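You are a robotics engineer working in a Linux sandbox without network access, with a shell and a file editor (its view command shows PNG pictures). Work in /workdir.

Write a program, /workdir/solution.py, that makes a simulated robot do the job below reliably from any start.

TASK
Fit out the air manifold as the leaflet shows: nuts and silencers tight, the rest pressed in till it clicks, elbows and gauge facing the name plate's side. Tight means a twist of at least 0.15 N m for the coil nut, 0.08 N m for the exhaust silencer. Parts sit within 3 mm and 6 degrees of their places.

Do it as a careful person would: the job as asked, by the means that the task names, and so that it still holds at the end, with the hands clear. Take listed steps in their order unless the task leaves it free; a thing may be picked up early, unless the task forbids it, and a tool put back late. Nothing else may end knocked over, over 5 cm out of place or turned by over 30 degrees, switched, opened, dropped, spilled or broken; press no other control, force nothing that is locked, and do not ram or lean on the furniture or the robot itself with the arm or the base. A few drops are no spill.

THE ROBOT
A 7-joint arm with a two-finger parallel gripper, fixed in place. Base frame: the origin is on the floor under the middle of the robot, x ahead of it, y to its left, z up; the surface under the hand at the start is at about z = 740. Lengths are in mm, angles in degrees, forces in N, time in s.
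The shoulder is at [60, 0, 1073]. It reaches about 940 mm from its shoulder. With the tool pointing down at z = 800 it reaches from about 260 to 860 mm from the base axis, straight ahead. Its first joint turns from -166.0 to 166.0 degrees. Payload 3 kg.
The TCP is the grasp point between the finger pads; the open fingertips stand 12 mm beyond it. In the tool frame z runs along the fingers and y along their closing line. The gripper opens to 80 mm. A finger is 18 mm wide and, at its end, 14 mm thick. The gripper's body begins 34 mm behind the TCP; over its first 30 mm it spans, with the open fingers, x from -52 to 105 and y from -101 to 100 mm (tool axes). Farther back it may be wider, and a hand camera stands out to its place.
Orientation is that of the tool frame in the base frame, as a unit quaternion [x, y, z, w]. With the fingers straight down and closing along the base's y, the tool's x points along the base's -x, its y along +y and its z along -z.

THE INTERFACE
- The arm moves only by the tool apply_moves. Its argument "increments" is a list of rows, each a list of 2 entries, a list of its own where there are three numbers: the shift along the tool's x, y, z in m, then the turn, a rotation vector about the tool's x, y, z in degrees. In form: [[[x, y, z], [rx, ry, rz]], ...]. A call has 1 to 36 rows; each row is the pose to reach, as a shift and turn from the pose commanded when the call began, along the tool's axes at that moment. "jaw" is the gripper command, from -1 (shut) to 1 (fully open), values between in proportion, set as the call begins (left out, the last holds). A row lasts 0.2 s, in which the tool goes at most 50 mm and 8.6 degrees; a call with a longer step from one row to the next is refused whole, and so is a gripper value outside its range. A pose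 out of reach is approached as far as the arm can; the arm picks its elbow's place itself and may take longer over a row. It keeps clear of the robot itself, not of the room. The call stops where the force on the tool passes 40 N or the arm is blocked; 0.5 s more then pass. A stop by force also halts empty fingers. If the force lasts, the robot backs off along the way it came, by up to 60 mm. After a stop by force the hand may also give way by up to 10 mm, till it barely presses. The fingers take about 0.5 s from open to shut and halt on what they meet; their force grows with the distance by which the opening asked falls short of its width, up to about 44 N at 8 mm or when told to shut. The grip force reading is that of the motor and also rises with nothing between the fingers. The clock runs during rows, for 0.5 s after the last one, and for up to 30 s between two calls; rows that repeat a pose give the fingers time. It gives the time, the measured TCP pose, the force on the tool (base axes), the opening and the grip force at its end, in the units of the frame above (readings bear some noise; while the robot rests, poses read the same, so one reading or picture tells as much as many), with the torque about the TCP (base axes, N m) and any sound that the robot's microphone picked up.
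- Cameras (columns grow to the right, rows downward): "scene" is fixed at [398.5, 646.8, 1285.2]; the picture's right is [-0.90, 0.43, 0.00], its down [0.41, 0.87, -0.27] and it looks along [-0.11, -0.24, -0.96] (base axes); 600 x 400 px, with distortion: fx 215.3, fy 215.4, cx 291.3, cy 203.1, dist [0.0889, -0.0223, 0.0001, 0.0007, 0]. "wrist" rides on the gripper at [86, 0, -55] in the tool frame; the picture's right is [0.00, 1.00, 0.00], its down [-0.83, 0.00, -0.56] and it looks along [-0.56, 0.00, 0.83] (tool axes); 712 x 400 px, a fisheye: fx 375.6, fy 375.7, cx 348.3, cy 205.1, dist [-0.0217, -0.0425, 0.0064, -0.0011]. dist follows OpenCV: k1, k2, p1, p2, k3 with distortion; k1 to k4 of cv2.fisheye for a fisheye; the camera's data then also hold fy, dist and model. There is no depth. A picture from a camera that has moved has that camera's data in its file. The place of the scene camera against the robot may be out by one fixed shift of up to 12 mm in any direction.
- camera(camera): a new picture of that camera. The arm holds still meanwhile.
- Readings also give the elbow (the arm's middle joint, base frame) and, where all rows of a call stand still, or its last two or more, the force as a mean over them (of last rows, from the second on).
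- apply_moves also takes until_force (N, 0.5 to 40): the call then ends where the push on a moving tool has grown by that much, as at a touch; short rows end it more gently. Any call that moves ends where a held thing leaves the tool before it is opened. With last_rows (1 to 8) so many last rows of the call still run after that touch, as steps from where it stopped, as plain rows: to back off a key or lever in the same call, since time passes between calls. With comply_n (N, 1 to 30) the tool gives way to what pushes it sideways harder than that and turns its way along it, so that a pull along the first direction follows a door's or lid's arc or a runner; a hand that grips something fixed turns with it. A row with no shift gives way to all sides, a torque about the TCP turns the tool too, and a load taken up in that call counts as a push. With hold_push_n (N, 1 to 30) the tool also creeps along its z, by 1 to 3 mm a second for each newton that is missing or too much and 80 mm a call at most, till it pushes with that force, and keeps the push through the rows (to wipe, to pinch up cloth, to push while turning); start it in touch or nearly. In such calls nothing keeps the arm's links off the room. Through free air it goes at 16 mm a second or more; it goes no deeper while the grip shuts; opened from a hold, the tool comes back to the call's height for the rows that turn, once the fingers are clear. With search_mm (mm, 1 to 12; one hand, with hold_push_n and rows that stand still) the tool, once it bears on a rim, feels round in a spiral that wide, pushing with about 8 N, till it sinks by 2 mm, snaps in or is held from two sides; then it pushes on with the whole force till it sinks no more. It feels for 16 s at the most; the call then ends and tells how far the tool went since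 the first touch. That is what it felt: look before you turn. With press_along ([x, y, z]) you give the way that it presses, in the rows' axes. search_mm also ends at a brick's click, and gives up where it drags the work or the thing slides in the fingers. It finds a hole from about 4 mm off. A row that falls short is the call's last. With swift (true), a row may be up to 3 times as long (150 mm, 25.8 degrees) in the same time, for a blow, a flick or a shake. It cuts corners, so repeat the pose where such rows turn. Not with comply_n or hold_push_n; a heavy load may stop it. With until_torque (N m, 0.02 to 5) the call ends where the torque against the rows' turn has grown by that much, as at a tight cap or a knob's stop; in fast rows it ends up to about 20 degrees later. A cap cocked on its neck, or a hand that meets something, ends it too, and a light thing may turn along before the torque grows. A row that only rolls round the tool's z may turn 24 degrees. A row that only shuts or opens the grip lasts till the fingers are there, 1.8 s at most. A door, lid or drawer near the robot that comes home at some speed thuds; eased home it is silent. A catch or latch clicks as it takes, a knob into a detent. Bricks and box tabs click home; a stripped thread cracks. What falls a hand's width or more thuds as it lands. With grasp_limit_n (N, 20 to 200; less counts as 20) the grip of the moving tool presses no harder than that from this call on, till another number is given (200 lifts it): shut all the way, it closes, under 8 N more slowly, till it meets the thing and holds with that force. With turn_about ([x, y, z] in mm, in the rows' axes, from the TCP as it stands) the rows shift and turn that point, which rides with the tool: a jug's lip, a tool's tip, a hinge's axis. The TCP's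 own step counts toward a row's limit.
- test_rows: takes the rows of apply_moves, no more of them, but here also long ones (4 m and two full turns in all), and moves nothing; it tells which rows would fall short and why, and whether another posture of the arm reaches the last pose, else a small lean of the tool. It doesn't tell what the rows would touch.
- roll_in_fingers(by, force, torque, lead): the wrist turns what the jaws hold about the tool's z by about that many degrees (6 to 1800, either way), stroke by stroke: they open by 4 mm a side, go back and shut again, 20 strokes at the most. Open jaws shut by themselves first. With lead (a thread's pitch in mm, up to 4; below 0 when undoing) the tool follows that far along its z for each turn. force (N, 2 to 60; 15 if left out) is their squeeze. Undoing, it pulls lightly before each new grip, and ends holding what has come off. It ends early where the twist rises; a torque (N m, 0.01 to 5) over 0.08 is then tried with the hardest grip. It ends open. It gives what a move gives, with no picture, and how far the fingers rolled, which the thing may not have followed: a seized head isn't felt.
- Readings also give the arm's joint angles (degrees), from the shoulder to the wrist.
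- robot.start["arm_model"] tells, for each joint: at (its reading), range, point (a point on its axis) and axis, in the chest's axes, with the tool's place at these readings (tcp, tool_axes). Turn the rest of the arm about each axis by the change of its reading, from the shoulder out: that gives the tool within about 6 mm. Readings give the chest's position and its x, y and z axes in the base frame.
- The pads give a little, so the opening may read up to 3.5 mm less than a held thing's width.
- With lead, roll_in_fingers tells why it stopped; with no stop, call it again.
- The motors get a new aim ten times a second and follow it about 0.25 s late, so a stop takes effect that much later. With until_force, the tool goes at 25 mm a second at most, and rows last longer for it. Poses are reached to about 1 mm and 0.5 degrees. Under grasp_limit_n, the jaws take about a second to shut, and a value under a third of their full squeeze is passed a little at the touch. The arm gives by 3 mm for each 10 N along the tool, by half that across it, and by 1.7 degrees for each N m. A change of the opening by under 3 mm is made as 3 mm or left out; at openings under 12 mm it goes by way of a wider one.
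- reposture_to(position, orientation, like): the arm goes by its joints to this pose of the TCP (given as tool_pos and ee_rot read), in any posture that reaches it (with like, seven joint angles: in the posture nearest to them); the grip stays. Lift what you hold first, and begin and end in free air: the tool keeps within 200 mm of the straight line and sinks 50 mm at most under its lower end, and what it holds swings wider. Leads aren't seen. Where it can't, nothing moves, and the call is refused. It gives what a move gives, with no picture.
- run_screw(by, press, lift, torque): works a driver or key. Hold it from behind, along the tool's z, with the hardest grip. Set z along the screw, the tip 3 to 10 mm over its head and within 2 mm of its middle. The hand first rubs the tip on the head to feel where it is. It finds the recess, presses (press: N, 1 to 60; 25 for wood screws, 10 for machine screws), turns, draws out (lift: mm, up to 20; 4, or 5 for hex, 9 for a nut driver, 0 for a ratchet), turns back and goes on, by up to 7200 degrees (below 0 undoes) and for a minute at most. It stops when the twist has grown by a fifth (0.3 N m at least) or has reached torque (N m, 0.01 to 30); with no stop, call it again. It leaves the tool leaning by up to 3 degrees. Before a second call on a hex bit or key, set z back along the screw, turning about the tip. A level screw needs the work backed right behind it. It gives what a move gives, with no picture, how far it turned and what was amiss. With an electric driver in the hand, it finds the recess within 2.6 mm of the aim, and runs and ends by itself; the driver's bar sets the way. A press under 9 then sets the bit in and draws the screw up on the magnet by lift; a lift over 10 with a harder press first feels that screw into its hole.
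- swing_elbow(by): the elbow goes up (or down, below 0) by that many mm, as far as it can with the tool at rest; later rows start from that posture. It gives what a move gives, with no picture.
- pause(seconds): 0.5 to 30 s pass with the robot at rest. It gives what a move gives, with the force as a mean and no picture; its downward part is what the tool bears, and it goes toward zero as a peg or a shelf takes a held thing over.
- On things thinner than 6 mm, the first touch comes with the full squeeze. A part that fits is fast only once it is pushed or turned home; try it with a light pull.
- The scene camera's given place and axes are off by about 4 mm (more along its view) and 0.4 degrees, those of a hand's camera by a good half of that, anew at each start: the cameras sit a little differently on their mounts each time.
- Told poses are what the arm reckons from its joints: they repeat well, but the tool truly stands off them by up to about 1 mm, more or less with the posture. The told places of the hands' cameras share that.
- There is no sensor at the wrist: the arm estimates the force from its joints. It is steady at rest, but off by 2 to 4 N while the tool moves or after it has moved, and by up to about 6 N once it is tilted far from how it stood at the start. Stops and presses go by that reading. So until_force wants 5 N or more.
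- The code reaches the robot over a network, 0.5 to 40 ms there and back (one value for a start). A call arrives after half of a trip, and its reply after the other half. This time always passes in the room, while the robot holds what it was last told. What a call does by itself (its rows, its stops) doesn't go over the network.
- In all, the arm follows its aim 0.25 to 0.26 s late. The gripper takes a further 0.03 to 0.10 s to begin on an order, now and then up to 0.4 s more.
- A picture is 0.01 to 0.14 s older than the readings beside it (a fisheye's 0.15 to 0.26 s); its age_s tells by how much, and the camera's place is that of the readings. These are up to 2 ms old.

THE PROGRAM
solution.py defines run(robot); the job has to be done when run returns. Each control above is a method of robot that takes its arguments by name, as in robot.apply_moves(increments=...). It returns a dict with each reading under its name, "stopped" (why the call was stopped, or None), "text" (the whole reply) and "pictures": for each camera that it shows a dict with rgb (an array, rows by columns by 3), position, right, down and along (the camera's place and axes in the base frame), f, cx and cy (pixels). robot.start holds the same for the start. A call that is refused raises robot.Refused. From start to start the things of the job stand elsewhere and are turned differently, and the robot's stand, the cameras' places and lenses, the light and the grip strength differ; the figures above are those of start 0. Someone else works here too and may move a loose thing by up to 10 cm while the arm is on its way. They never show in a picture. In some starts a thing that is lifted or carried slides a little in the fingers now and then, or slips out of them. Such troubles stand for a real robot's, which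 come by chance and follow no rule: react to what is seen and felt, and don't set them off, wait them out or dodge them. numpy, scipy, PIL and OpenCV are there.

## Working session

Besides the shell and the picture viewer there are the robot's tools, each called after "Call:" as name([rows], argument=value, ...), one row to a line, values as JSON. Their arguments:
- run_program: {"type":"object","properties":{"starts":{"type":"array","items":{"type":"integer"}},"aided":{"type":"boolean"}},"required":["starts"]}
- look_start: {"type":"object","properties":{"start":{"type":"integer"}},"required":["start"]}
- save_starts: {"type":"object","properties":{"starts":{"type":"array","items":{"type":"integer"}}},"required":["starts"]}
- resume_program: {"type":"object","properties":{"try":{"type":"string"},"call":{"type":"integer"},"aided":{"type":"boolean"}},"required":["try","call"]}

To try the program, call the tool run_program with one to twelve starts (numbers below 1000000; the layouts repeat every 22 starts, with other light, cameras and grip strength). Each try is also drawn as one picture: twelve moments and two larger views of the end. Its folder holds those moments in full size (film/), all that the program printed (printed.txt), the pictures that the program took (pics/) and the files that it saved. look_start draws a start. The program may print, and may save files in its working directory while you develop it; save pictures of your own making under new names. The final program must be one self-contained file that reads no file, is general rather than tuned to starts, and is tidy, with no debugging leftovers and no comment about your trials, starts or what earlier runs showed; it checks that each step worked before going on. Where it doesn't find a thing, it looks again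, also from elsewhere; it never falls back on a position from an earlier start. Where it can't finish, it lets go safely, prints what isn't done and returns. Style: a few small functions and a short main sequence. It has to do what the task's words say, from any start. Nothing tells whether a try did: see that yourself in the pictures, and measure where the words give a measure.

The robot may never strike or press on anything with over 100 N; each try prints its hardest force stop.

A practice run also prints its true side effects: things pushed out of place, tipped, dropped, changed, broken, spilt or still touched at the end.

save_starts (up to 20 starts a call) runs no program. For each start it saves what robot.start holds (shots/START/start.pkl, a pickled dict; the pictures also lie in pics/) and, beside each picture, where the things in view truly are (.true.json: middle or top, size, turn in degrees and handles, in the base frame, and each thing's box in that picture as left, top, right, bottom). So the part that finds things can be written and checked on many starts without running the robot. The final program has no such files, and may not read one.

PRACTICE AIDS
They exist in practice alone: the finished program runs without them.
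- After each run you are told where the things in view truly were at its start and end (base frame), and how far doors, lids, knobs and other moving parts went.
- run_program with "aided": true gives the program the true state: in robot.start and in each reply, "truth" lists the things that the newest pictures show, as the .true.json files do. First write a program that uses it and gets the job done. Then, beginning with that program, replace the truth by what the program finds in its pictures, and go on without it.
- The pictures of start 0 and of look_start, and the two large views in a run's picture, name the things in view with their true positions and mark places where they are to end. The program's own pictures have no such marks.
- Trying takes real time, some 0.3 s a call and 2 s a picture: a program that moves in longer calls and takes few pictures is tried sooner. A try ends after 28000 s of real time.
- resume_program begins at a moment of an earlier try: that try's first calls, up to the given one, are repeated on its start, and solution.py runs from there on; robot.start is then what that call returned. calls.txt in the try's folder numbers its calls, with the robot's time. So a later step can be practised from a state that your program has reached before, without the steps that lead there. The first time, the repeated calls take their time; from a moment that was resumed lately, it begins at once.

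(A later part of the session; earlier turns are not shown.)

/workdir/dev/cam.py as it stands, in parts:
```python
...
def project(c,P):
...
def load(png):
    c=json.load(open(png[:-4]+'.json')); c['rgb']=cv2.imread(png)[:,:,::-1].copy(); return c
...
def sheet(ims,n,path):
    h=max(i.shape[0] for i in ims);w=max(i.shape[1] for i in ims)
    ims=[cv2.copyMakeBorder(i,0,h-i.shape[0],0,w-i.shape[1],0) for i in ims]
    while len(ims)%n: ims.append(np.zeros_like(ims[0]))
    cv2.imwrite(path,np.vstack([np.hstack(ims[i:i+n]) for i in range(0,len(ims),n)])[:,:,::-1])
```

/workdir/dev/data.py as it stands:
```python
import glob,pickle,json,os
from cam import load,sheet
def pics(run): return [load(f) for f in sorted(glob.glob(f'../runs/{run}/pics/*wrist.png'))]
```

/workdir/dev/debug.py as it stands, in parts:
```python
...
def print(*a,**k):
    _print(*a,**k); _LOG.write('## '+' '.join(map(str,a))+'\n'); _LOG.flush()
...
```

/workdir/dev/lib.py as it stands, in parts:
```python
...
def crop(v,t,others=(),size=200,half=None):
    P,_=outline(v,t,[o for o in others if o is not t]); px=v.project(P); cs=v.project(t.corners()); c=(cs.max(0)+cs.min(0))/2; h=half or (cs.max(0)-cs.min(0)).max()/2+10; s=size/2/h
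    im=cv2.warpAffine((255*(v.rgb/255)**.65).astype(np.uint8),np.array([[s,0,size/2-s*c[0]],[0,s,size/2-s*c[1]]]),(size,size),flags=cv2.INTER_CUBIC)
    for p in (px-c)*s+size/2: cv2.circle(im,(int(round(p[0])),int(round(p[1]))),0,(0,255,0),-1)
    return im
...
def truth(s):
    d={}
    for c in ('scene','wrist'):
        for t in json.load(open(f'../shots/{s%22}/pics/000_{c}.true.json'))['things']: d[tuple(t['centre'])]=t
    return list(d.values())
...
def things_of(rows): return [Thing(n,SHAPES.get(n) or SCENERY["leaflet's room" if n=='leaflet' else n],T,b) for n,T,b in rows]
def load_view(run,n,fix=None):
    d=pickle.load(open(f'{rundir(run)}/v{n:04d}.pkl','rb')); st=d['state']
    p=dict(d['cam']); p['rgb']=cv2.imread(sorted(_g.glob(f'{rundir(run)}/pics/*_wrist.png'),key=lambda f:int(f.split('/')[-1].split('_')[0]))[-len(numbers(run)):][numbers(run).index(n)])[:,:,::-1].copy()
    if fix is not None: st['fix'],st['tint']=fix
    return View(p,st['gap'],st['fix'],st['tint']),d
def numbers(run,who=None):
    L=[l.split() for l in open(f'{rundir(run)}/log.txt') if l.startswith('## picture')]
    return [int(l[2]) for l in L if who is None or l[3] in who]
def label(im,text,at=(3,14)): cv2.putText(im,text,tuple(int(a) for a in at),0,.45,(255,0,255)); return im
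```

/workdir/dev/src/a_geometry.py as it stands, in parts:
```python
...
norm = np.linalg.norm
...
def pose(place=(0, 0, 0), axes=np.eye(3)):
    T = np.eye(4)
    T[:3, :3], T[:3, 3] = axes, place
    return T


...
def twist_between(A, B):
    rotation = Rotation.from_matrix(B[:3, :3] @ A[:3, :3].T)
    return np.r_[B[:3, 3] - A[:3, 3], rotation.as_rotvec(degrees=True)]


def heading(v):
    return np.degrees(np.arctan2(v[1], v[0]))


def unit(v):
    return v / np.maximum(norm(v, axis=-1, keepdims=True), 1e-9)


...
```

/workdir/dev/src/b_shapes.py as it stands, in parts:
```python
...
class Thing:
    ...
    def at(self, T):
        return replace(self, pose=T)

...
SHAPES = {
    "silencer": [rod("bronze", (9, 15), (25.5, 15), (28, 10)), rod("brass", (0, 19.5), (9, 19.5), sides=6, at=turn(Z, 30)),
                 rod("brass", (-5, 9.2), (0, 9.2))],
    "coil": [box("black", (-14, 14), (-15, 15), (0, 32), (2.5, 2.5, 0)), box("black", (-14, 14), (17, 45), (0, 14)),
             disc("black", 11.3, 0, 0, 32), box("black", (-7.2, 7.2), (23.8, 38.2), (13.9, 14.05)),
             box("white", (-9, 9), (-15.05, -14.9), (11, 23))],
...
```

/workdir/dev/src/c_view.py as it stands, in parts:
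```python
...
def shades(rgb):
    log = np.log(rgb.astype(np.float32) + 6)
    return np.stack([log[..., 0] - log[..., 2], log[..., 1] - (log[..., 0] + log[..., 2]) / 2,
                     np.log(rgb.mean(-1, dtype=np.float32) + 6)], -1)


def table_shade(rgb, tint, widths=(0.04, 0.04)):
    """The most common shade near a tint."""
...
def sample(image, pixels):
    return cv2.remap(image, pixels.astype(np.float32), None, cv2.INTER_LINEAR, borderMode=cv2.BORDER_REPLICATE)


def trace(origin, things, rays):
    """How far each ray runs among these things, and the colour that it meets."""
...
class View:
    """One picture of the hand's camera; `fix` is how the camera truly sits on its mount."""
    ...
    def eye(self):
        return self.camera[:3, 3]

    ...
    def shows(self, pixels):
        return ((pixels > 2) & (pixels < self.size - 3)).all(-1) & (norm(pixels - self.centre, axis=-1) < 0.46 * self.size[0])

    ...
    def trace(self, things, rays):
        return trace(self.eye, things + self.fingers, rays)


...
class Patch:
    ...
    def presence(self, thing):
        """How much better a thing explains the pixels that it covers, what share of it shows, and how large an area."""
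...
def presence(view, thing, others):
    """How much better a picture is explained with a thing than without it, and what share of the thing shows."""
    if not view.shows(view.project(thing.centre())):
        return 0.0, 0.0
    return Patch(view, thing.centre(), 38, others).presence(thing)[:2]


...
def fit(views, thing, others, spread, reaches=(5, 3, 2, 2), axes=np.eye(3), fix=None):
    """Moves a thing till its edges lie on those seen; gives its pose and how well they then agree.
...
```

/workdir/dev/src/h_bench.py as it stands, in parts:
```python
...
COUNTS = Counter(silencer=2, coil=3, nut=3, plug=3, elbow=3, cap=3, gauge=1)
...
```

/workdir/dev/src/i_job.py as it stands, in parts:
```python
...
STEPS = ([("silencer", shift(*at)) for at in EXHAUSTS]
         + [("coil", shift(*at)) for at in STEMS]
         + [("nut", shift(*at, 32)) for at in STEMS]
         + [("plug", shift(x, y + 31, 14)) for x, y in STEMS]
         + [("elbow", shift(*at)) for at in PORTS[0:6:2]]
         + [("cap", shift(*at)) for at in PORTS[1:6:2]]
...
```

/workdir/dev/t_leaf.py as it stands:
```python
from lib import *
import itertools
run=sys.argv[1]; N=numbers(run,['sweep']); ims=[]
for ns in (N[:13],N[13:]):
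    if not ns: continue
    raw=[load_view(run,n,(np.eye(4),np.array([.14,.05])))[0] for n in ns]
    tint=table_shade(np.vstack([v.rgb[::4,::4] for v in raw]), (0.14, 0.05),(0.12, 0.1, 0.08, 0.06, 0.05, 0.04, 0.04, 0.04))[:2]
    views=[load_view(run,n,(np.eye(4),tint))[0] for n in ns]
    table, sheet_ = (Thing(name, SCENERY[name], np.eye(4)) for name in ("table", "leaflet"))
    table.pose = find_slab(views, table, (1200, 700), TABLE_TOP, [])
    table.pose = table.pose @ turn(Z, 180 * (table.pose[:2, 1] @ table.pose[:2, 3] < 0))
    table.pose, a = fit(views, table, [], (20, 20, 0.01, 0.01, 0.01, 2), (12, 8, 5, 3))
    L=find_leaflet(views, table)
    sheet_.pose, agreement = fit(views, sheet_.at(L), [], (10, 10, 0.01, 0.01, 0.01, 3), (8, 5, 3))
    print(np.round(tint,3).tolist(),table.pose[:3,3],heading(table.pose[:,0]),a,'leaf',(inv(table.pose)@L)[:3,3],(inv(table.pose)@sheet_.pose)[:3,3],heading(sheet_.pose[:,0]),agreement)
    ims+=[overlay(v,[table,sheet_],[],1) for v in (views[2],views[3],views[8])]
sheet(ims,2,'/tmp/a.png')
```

View /tmp/a.png

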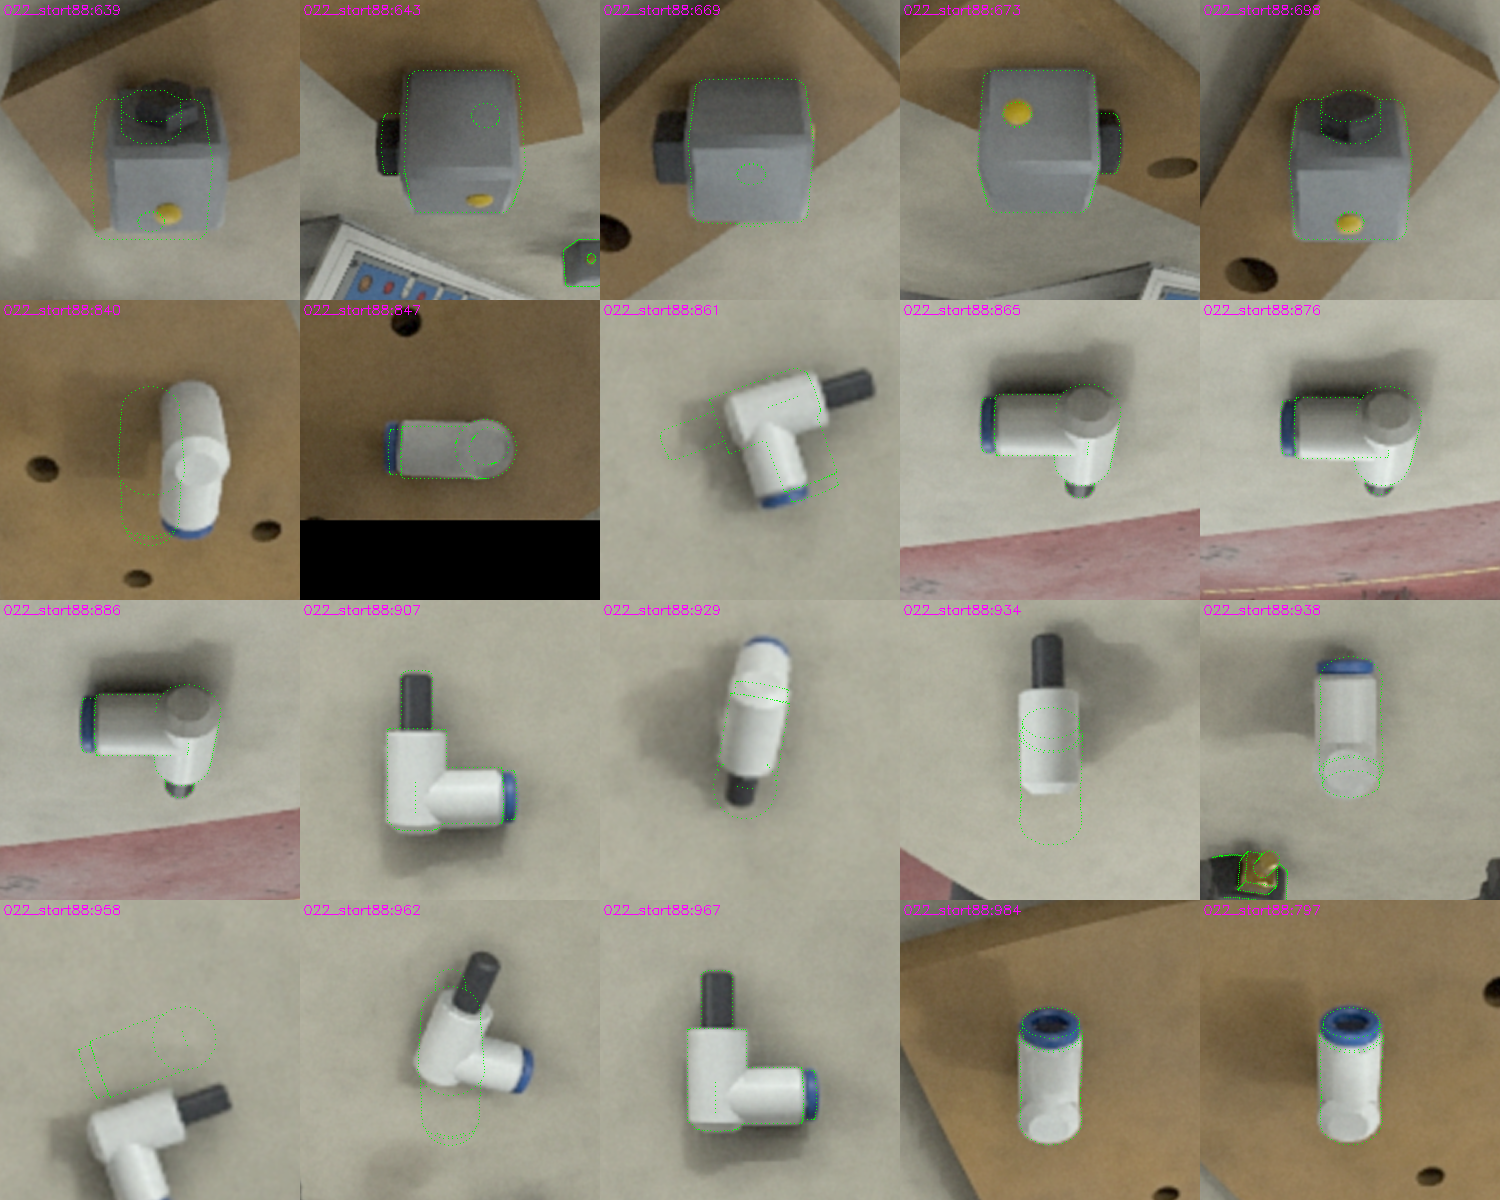

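```bash
cd /workdir/dev && grep "^## picture" ../runs/022_start90/log.txt | head -30 | awk '{printf "%s:%s ",$3,$4}'; sed -i "s/\['sweep'\]/['survey']/" t_leaf.py && python t_leaf.py 022_start90
```

```text
5:survey 8:survey 11:survey 14:survey 17:survey 21:survey 24:survey 27:survey 30:survey 33:survey 36:survey 39:survey 42:survey 47:survey 51:survey 54:survey 57:survey 60:survey 64:survey 67:survey 70:survey 73:survey 76:survey 79:survey 82:survey 85:survey 89:look_down_at 92:look_down_at 96:look_down_at 99:look_down_at [0.21, 0.041] [1059.8 -588.2  740. ] -140.52996457723043 0.027169976281624438 leaf [376. 222.   0.] [376. 222.   0.] -128.5299645772609 0.0
[0.335, 0.077] [586.7 118.9 740. ] -90.2579781217018 0.3776410225341212 leaf [ -8. 126.   0.] [-10.1 127.5   0. ] -91.12696558601395 0.30850805274482646
```

View /tmp/a.png

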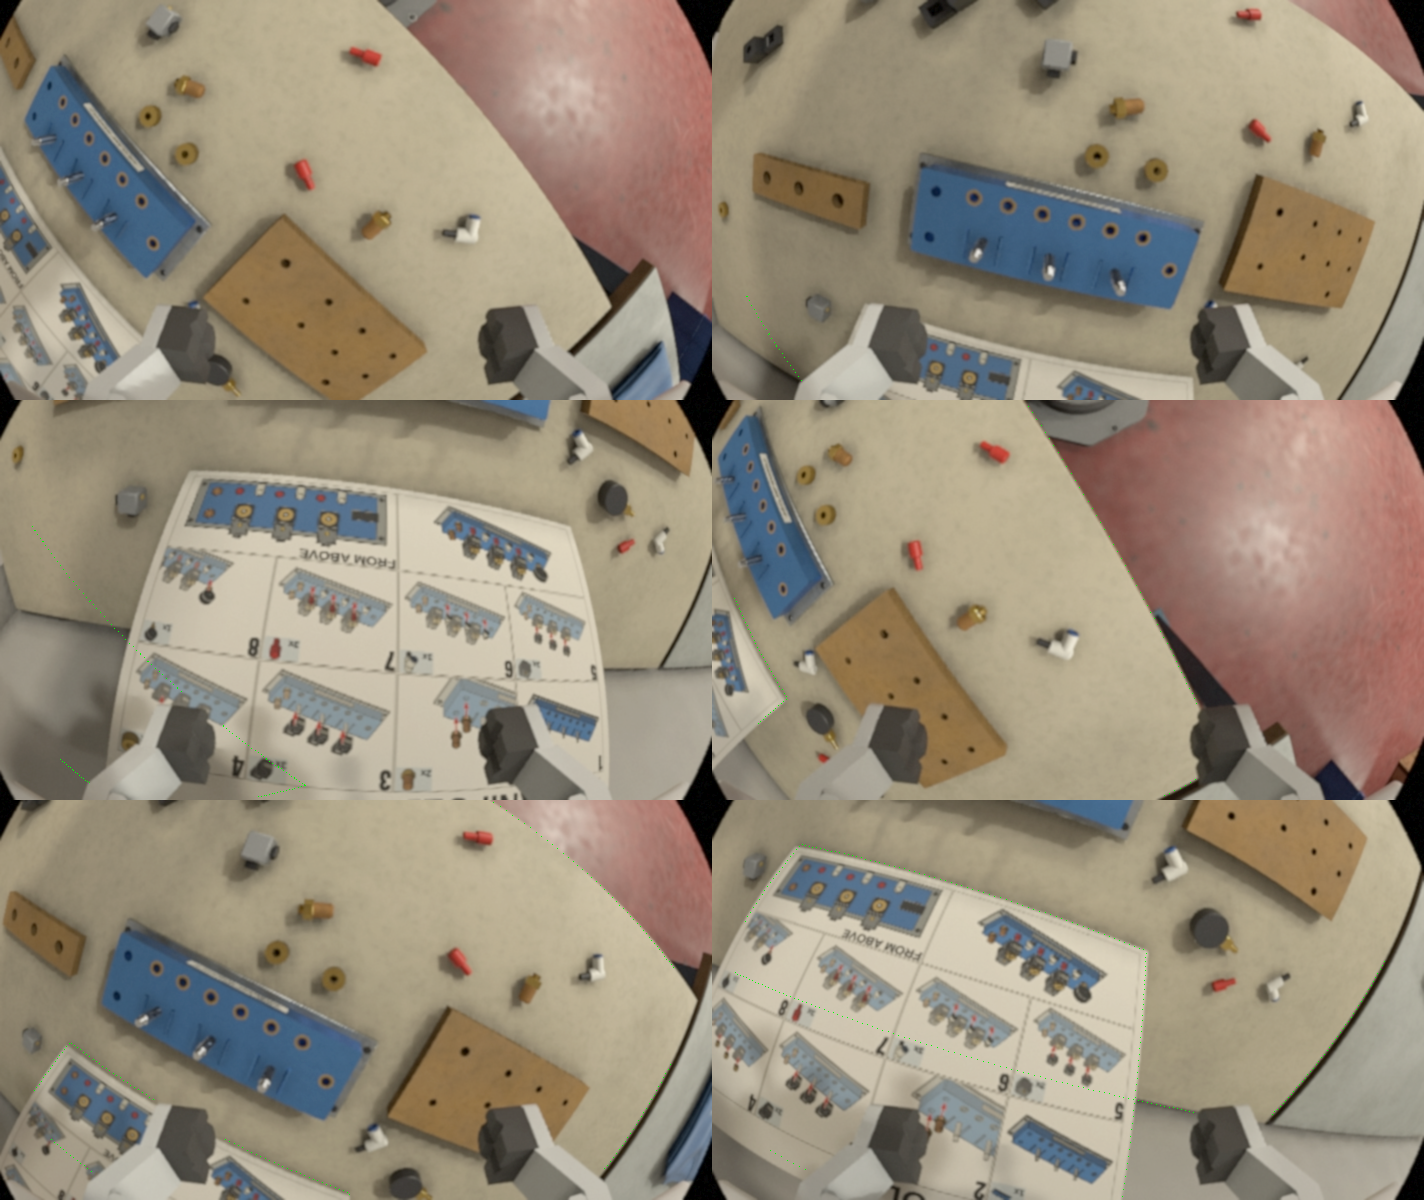

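```bash
cd /workdir/dev && python - <<'E'
from lib import *
import os
for s in sorted(map(int,os.listdir('../shots'))):
    st=pickle.load(open(f'../shots/{s}/start.pkl','rb'))
    b=[t for t in truth(s) if t['name']=='manifold block'][0]
    p=st['pictures']['wrist']; tp=np.array(st['tool_pos']); c=np.array(b['centre'])
    v=View(p,80,np.eye(4),np.array([.14,.05]))
    steps=np.arange(-150,151,3.); g=np.stack(np.broadcast_arrays(steps+tp[0],steps[:,None]+tp[1],740.),-1); px=v.project(g)
    ok=v.shows(px)&np.isinf(v.trace([],unit(g-v.eye))[0])
    rgb=sample(v.rgb,px)[ok]; med=np.median(shades(rgb),0)
    sh=table_shade(rgb,med[:2],(0.06,0.04,0.04,0.04))
    w=np.exp(-0.5 * (((shades(rgb)[:, :2] - sh[:2]) * (1, 2.5) / .04) ** 2).sum(1)).mean()
    print(s,tp,round(heading(tp)),'rel block',(tp-c)[:2],round(norm((tp-c)[:2])),'seen %.2f'%ok.mean(),np.round(med,3).tolist(),np.round(sh,3).tolist(),'%.2f'%w)
E
```

```text
0 [ 368.4  421.5 1009.1] 49 rel block [-106.6   89.5] 139 seen 0.75 [0.1899999976158142, 0.035999998450279236, 4.7210001945495605] [0.196, 0.037, 4.876] 0.52
1 [ 415.3  250.9 1064.5] 31 rel block [ -75.7 -281.1] 291 seen 0.74 [0.24500000476837158, 0.06800000369548798, 4.5879998207092285] [0.245, 0.07, 4.603] 0.72
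2 [ 362.8 -123.  1085. ] -19 rel block [-202.2 -243. ] 316 seen 0.73 [0.2150000035762787, 0.0430000014603138, 4.8520002365112305] [0.215, 0.043, 4.869] 0.87
3 [  75.7  438.3 1083.4] 80 rel block [-337.3   41.3] 340 seen 0.73 [0.27799999713897705, 0.07800000160932541, 4.877999782562256] [0.276, 0.08, 4.902] 0.66
4 [402.  272.  997.3] 34 rel block [ 307. -334.] 454 seen 0.75 [0.24699999392032623, 0.03400000184774399, 4.736000061035156] [0.246, 0.035, 4.772] 0.75
5 [380.1 301.8 999. ] 38 rel block [ -31.9 -182.2] 185 seen 0.75 [0.2759999930858612, 0.05700000002980232, 4.504000186920166] [0.281, 0.059, 4.557] 0.59
6 [ 426.2  232.2 1002.5] 29 rel block [ -46.8 -200.8] 206 seen 0.75 [0.13199999928474426, 0.052000001072883606, 4.5289998054504395] [0.135, 0.053, 4.518] 0.69
7 [ 499.3  196.7 1008.5] 22 rel block [-175.7  210.7] 274 seen 0.75 [0.11900000274181366, 0.09200000017881393, 4.7129998207092285] [0.115, 0.09, 4.726] 0.63
8 [ 191.6  355.9 1054.9] 62 rel block [-138.4  -27.1] 141 seen 0.74 [0.17900000512599945, 0.035999998450279236, 4.289999961853027] [0.18, 0.049, 4.825] 0.31
9 [ 402.5  270.8 1081.6] 34 rel block [ -50.5 -270.2] 275 seen 0.73 [0.2709999978542328, 0.07199999690055847, 4.614999771118164] [0.273, 0.072, 4.648] 0.68
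10 [ 455.2  129.5 1015.1] 16 rel block [ 129.2 -223.5] 258 seen 0.75 [0.06700000166893005, 0.07800000160932541, 4.466000080108643] [0.064, 0.081, 4.564] 0.59
11 [   2.7  382.3 1013.3] 90 rel block [-546.3 -143.7] 565 seen 0.75 [0.5600000023841858, -0.29100000858306885, 3.9049999713897705] [0.572, -0.298, 3.944] 0.17
12 [ 370.4  314.1 1008.6] 40 rel block [-288.6  214.1] 359 seen 0.75 [0.3230000138282776, 0.04399999976158142, 5.127999782562256] [0.322, 0.045, 5.12] 0.73
13 [ 495.1  -29.3 1090.7] -3 rel block [ -31.9 -513.3] 514 seen 0.73 [0.6600000262260437, -0.2160000056028366, 4.065999984741211] [0.72, -0.272, 3.99] 0.18
14 [ 153.3  445.3 1080.4] 71 rel block [-461.7  -32.7] 463 seen 0.73 [0.26899999380111694, 0.08399999886751175, 4.927000045776367] [0.265, 0.086, 4.962] 0.67
15 [ 389.5  129.7 1086.9] 18 rel block [ -66.5 -354.3] 360 seen 0.73 [0.3490000069141388, 0.039000000804662704, 4.3520002365112305] [0.343, 0.044, 4.417] 0.54
16 [ 346.3  439.9 1089. ] 52 rel block [-144.7   -9.1] 145 seen 0.73 [0.20999999344348907, 0.0689999982714653, 4.223999977111816] [0.218, 0.069, 4.423] 0.54
17 [ 200.6  320.6 1013.6] 58 rel block [-230.4 -131.4] 265 seen 0.75 [0.22499999403953552, 0.035999998450279236, 4.316999912261963] [0.215, 0.052, 4.8] 0.39
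18 [ 252.4  318.6 1023.3] 52 rel block [-222.6  -76.4] 235 seen 0.74 [0.17800000309944153, 0.052000001072883606, 4.843999862670898] [0.173, 0.055, 4.873] 0.62
19 [ 223.6  322.2 1006.1] 55 rel block [-251.4 -100.8] 271 seen 0.75 [0.2160000056028366, 0.0430000014603138, 4.703999996185303] [0.215, 0.043, 4.71] 0.69
20 [362.2 425.  997.5] 50 rel block [22.2 96. ] 99 seen 0.75 [0.17900000512599945, 0.057999998331069946, 4.921999931335449] [0.182, 0.06, 4.882] 0.66
21 [ 431.2  -15.2 1067.7] -2 rel block [ -40.8 -356.2] 359 seen 0.73 [0.38199999928474426, 0.017999999225139618, 4.169000148773193] [0.365, 0.054, 4.601] 0.40
```

```bash
cd /workdir/dev && cat > t_pres.py <<'E'
from lib import *
# gain and agreement of seated parts (true) and of the same picture's seats that are still empty (false)
T_,F_=[],[]
for run in sys.argv[1:]:
    for n in numbers(run,['seat_part']):
        v,d=load_view(run,n); st=d['state']; sc=things_of(st['scenery']); fi=things_of(st['fitted']); th=sc+fi+things_of(st['loose'])
        block=[s for s in sc if s.name=='block'][0]; k=len(fi)
        for j,L in ((k,T_),(k+1,F_),(k+3,F_)):
            if j>=len(STEPS): continue
            kind,seat=STEPS[j]; part=Thing(kind,SHAPES[kind],block.pose@seat)
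            oth=th+([] if j==k else [Thing(STEPS[k][0],SHAPES[STEPS[k][0]],block.pose@STEPS[k][1])])
            T,a=fit([v],part,oth,(0.5,0.5,3,1,1,5),(6,4,2,2)); g,sh=presence(v,part.at(T),oth)
            if sh>.5: L.append((kind,round(float(g),2),round(float(a),2),twist_between(block.pose@seat,T).round(1),run[-2:],n))
for name,L in (('true',T_),('false',F_)):
    for kind in COUNTS:
        print(name,kind,' '.join(f'{g}/{a}' for k,g,a,*_ in sorted(L,key=lambda r:r[1]) if k==kind))
for kind in COUNTS:
    A=np.array([r[3] for r in T_ if r[0]==kind]); print(kind,A.min(0),A.max(0))
E
python t_pres.py 022_start88 022_start89 022_start90 022_start91
```

```text
true silencer 0.47/0.32 0.49/0.37 0.55/0.45 0.56/0.52 0.6/0.49 0.61/0.5 0.64/0.36 0.65/0.5
true coil 0.41/0.59 0.44/0.63 0.46/0.45 0.48/0.54 0.52/0.52 0.52/0.49 0.53/0.44 0.54/0.58 0.54/0.6 0.62/0.43 0.62/0.35 0.62/0.61
true nut 0.09/0.69 0.28/0.61 0.37/0.63 0.45/0.73 0.61/0.59 0.62/0.58 0.62/0.59 0.63/0.6 0.63/0.58 0.64/0.6 0.67/0.61 0.67/0.63
true plug 0.25/0.64 0.29/0.65 0.29/0.68 0.31/0.67 0.37/0.85 0.42/0.87 0.5/0.73 0.53/0.62 0.61/0.61
true elbow 0.34/0.48 0.35/0.48 0.38/0.48 0.44/0.46 0.51/0.56 0.52/0.44 0.53/0.58 0.56/0.59 0.6/0.6
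true cap 0.45/0.76 0.48/0.66 0.49/0.66 0.5/0.61 0.52/0.6 0.53/0.65 0.55/0.67 0.56/0.65 0.63/0.71
true gauge 0.46/0.54 0.6/0.61 0.65/0.58
false silencer -0.81/0.03 -0.8/0.03 -0.79/0.07 -0.76/0.06
false coil -0.79/0.15 -0.78/0.09 -0.76/0.1 -0.76/0.14 -0.74/0.14 -0.73/0.16 -0.72/0.14 -0.7/0.1 -0.68/0.08 -0.67/0.11 -0.62/0.15 -0.62/0.12 -0.61/0.15 -0.53/0.16
false nut -0.79/0.13 -0.78/0.07 -0.78/0.14 -0.78/0.13 -0.78/0.16 -0.78/0.12 -0.77/0.14 -0.76/0.15 -0.75/0.12 -0.74/0.16 -0.74/0.14 -0.72/0.11 -0.72/0.11 -0.71/0.13 -0.66/0.07 -0.6/0.14 -0.53/0.16
false plug -0.7/0.04 -0.67/0.09 -0.66/0.03 -0.64/0.04 -0.62/0.21 -0.61/0.14 -0.6/0.17 -0.59/0.08 -0.59/0.17 -0.59/0.09 -0.58/0.14 -0.57/0.14 -0.57/0.05 -0.56/0.12 -0.49/0.14 -0.49/0.14 -0.47/0.09 -0.44/0.05 -0.41/0.05 -0.38/0.17 -0.35/0.11 -0.23/0.14
false elbow -0.71/0.21 -0.7/0.12 -0.68/0.24 -0.68/0.13 -0.66/0.12 -0.62/0.09 -0.61/0.2 -0.6/0.35 -0.57/0.13 -0.55/0.13 -0.46/0.19 -0.27/0.1
false cap -0.68/0.21 -0.67/0.23 -0.65/0.14 -0.58/0.31 -0.57/0.32 -0.57/0.3 -0.57/0.26 -0.56/0.29 -0.4/0.17 -0.26/0.23 -0.25/0.18
false gauge -0.83/0.06
silencer [ -0.4  -0.3  -0.4   0.1  -0.8 -11.9] [0.2 0.2 0.8 0.7 0.3 6.3]
coil [-0.2 -0.1 -0.6 -0.2 -0.7 -0.5] [0.5 0.4 0.3 0.6 0.3 0.1]
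nut [-0.7 -0.5 -0.3  0.  -0.4 -2. ] [0.4 0.5 0.3 0.5 0.4 2.8]
plug [-0.5 -0.4  0.2 -0.4 -0.8 -0.4] [0.5 0.4 1.3 0.6 0.3 0.4]
elbow [-0.1 -0.5 -0.3 -0.4 -0.6 -0.7] [0.3 0.4 0.5 0.3 0.4 0.3]
cap [-0.4 -0.6 -0.7 -0.3 -0.1 -0.5] [ 0.1 -0.2  0.1 -0.   0.6  0.6]
gauge [ 0.  -0.4  1.2  0.8  0.5 -0.3] [ 0.7 -0.3  2.2  1.3  0.8  0.1]
```

```bash
cd /workdir/dev && cat t_close.py; for s in 88 89 91; do sed -n '/MOVE gauge/,$p' ../runs/022_start$s/log.txt | grep "picture\|fit \|make_out" | cut -c1-130| grep -v "_picture<"; done
```

```text
from lib import *
def nearest(v,st,kind=None):
    L=[p for p in things_of(st['loose']) if kind is None or p.name==kind]
    return min(L,key=lambda p:norm((p.centre()-v.tool[:3,3])[:2]))
if __name__=='__main__':
    run=sys.argv[1]; ims=[]
    for n in map(int,sys.argv[2:]):
        v,d=load_view(run,n); st=d['state']; p=nearest(v,st); o=things_of(st['scenery'])+things_of(st['fitted'])
        T,a=fit([v],p,o,(2,2,.01,.01,.01,6),(10,5,3,2)); p2=p.at(T)
        g,s=presence(v,p,o); g2,_=presence(v,p2,o)
        ims.append(label(crop(v,p2,o,260),f'{n} g{g:.2f}>{g2:.2f} s{s:.2f} a{a:.2f}'))
    sheet(ims,4,'/tmp/a.png')
## picture 1201 take
##   make_out gauge [102.1 647.9 740.1] -> ('same', array([-0.4, -0.2,  0. , -0. ,  0. , -0.2]))
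## picture 1209 sight
##   fit sight gauge tool axes [ 0.   0.7 -0.5] [ 0.4 -0.4  0.2] agree 0.64
##   fit sight rack tool axes [-0.1 -0.2  0.2] [-0.  0.  0.] agree 0.77
## picture 1218 take
##   make_out gauge [184.4 626.5 760.5] -> ('same', array([-0.3,  0.2,  1.1, -1.1,  1.3, -0.3]))
## picture 1226 sight
##   fit sight gauge tool axes [-0.1  0.6  0. ] [-0.6 -0.2  0.4] agree 0.61
##   fit sight gauge tool axes [-0.2  0.6 -0. ] [-0.6 -0.4  0.4] agree 0.62
##   fit sight gauge tool axes [-1.1  0.7 -0.8] [-0.1 -2.5 -0.8] agree 0.35
##   fit sight gauge tool axes [-0.3  0.5  3.9] [-0.6 -0.5  0.4] agree 0.61
##   fit sight gauge tool axes [ 3.5  0.2 -2.8] [-0.4  0.5  0.9] agree 0.27
##   fit sight block tool axes [0.2 0.3 0.1] [-0.   0.  -0.4] agree 0.56
## picture 1233 seat_part
##   fit seat_part gauge tool axes [ 0.6  0.  -2. ] [ 0.1 -1.2 -0.1] agree 0.58
## picture 987 take
##   make_out gauge [323.3 446.2 740. ] -> ('same', array([ 0.1,  0.2,  0. ,  0. , -0. ,  0.3]))
## picture 995 sight
##   fit sight gauge tool axes [ 0.2  0.1 -0. ] [-0.3 -0.3 -0.1] agree 0.49
##   fit sight gauge tool axes [-0.3  0.1  0. ] [-0.3 -2.1  0.2] agree 0.49
##   fit sight gauge tool axes [-0.9  0.2 -1.6] [-0.8 -3.   0.7] agree 0.24
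##   fit sight gauge tool axes [2.3 0.1 1.9] [-0.6 -0.6  0.5] agree 0.41
##   fit sight gauge tool axes [-0.8  0.2  0.4] [-0.7 -1.1  0.6] agree 0.11
##   fit sight rack tool axes [-0.3 -0.   0.4] [0. 0. 0.] agree 0.64
## picture 1005 take
##   make_out gauge [318.4 666.9 759.5] -> ('same', array([-0.3,  0.4,  0.6,  0.3, -0.4, -0.4]))
## picture 1013 sight
##   fit sight gauge tool axes [ 0.9  0.1 -0.6] [ 0.2 -0.   0.1] agree 0.51
##   fit sight gauge tool axes [ 0.2  0.1 -0.7] [ 0.3 -1.3  0.1] agree 0.52
##   fit sight gauge tool axes [ 0.1  0.1 -3.5] [-0.   0.2  0.1] agree 0.45
##   fit sight gauge tool axes [0.4 0.1 3.1] [ 0.3 -1.2 -0. ] agree 0.52
##   fit sight gauge tool axes [1.6 0.1 0.3] [ 0.6  1.8 -0.1] agree 0.25
##   fit sight block tool axes [-0.  -0.1 -0.1] [-0.   0.  -0.4] agree 0.52
## picture 1022 seat_part
##   fit seat_part gauge tool axes [ 0.4  0.1 -1.2] [-0.1 -1.3  0.1] agree 0.61
## picture 961 take
##   make_out gauge [495.6 562.6 740. ] -> ('same', array([ 0.2,  1.2,  0. ,  0. , -0. , -0.1]))
## picture 974 look_down_at
##   make_out gauge [585.1 402.2 740. ] -> ('gauge', array([585.3, 402.3, 750.1]), array([-0.,  1.,  0.]))
## picture 977 take
##   make_out gauge [585.3 402.3 740. ] -> ('same', array([ 0.1,  0.1,  0. ,  0. , -0. ,  0.3]))
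## picture 990 look_down_at
##   make_out gauge [585.5 204.2 740. ] -> ('gauge', array([584.9, 204.2, 750.1]), array([0., 1., 0.]))
## picture 993 take
##   make_out gauge [584.9 204.2 740. ] -> ('same', array([ 0.5,  0.4,  0. , -0. ,  0. ,  0.1]))
## picture 1002 sight
##   fit sight gauge tool axes [ 0.4  0.3 -0.6] [ 0.1 -0.1  0.2] agree 0.58
##   fit sight rack tool axes [-0.1 -0.1  0.3] [-0. -0.  0.] agree 0.80
## picture 1012 take
##   make_out gauge [156.6 665.8 760. ] -> ('same', array([ 0.3,  0.6,  0.1,  0.2,  0.1, -0.2]))
## picture 1020 sight
##   fit sight gauge tool axes [ 0.2  0.1 -0.6] [-0.1 -0.3  0.1] agree 0.58
##   fit sight gauge tool axes [-0.2  0.  -0.6] [-0.1 -1.1  0.1] agree 0.60
##   fit sight gauge tool axes [-0.3  0.1 -4.4] [-0.2 -1.   0.1] agree 0.60
##   fit sight gauge tool axes [1.  0.1 2.1] [-0.5  0.3  0.6] agree 0.48
##   fit sight gauge tool axes [ 3.2  0.  -0.2] [-0.8  4.2  0.5] agree 0.22
##   fit sight block tool axes [ 0.1 -0.4  0.5] [ 0.  -0.  -0.1] agree 0.44
## picture 1028 seat_part
##   fit seat_part gauge tool axes [ 0.7 -0.4 -2.2] [ 0.3 -1.4  0.3] agree 0.54
```

```bash
cd /workdir/dev && grep -h "heard" ../runs/022*/log.txt | sed 's/.*heard/heard/; s/|.*//' | cut -c1-60 | sort | uniq -c; python - <<'E'
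from lib import *
ims=[]
for run,n in (('022_start88',1201),('022_start89',987),('022_start91',993),('022_start91',977),('022_start88',1218),('022_start88',1233),('022_start89',1022),('022_start91',1028)):
    v,d=load_view(run,n); st=d['state']; sc=things_of(st['scenery']); o=sc+things_of(st['fitted'])
    g=[p for p in things_of(st['loose']) if p.name=='gauge']
    if g:
        g=g[0]; T,a=fit([v],g,o,(2,2,.01,.01,.01,6),(6,4,2,2)); g=g.at(T)
    else: g=Thing('gauge',SHAPES['gauge'],[s for s in sc if s.name=='block'][0].pose@STEPS[-1][1])
    ims.append(label(crop(v,g,o,380),f'{run[-2:]} {n}'))
sheet(ims,4,'/tmp/a.png')
E
```

```text
     29 heard: snap
      1 heard: snap 
```

View /tmp/a.png

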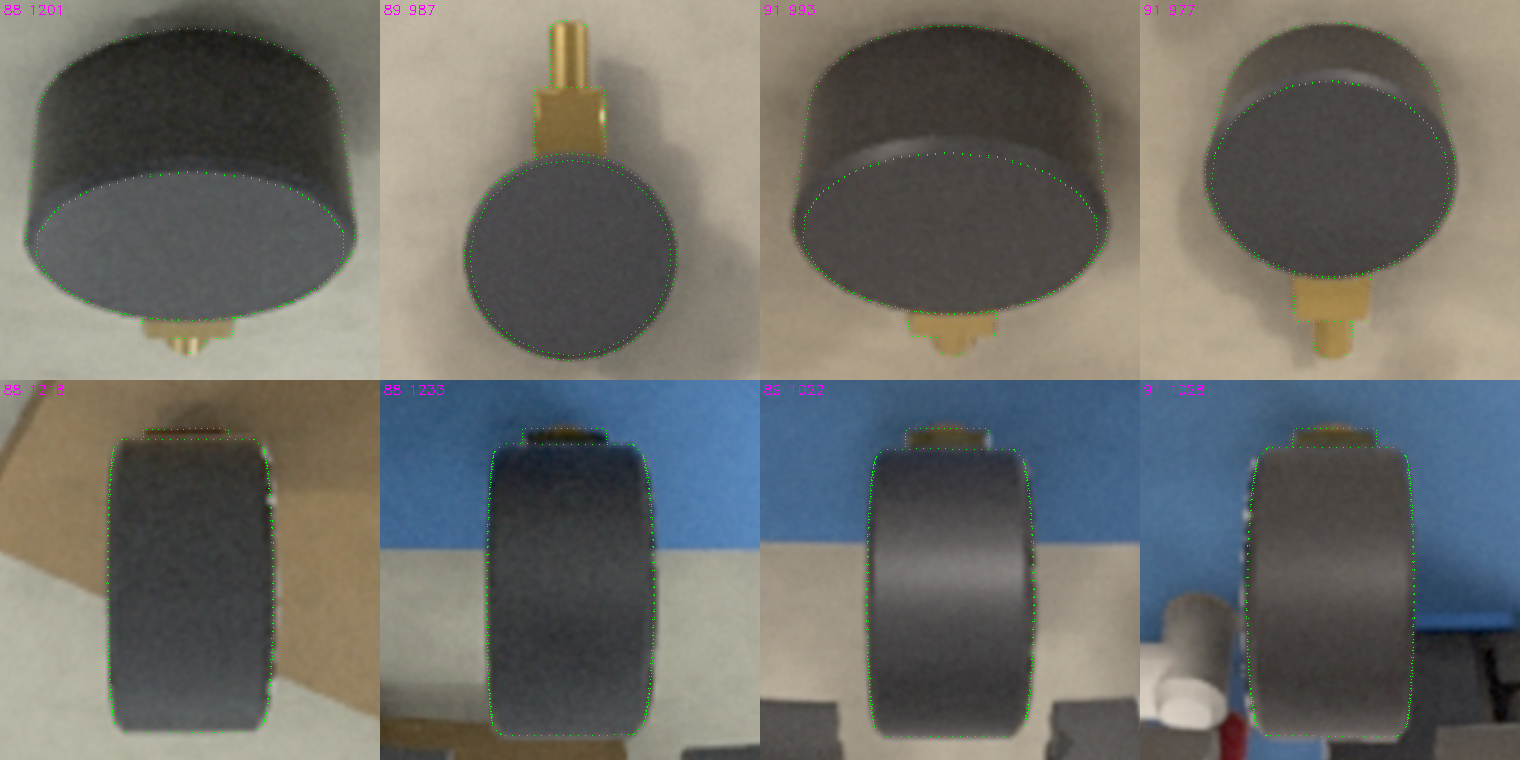

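```bash
cd /workdir/dev && python - <<'E'
from lib import *
ims=[]
for c in ('scene','wrist'):
    im=cv2.imread(f'../shots/19/pics/000_{c}.png')[:,:,::-1]
    for t in json.load(open(f'../shots/19/pics/000_{c}.true.json'))['things']:
        if t['name']=='elbow fitting' and t['centre'][2]>750:
            print(c,t); b=[v for k,v in t.items() if 'box' in k][0]; x,y=(b[0]+b[2])/2,(b[1]+b[3])/2
            ims.append(cv2.warpAffine(im,np.array([[6,0,200-6*x],[0,6,200-6*y]],float),(400,400),flags=cv2.INTER_CUBIC))
sheet(ims,2,'/tmp/a.png')
E
cat ed.py
```

```text
scene {'name': 'elbow fitting', 'centre': [155.0, 469.0, 759.0], 'size': [14.0, 30.0, 38.0], 'yaw': 137.0, 'tilt': 4, 'foot_top_z': [738.0, 779.0], 'box': [274, 242, 280, 253]}
wrist {'name': 'elbow fitting', 'centre': [155.0, 469.0, 759.0], 'size': [14.0, 30.0, 38.0], 'yaw': 137.0, 'tilt': 4, 'foot_top_z': [738.0, 779.0], 'box': [501, -1, 543, 39]}
def edit(f,*pairs):
    s=open('/workdir/dev/src/'+f).read()
    for a,b in pairs:
        if isinstance(a,tuple):
            i=s.index(a[0]); a=s[i:s.index(a[1],i) if a[1] else None]
        assert s.count(a)==1,(f,a)
        s=s.replace(a,b)
    open('/workdir/dev/src/'+f,'w').write(s)
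```

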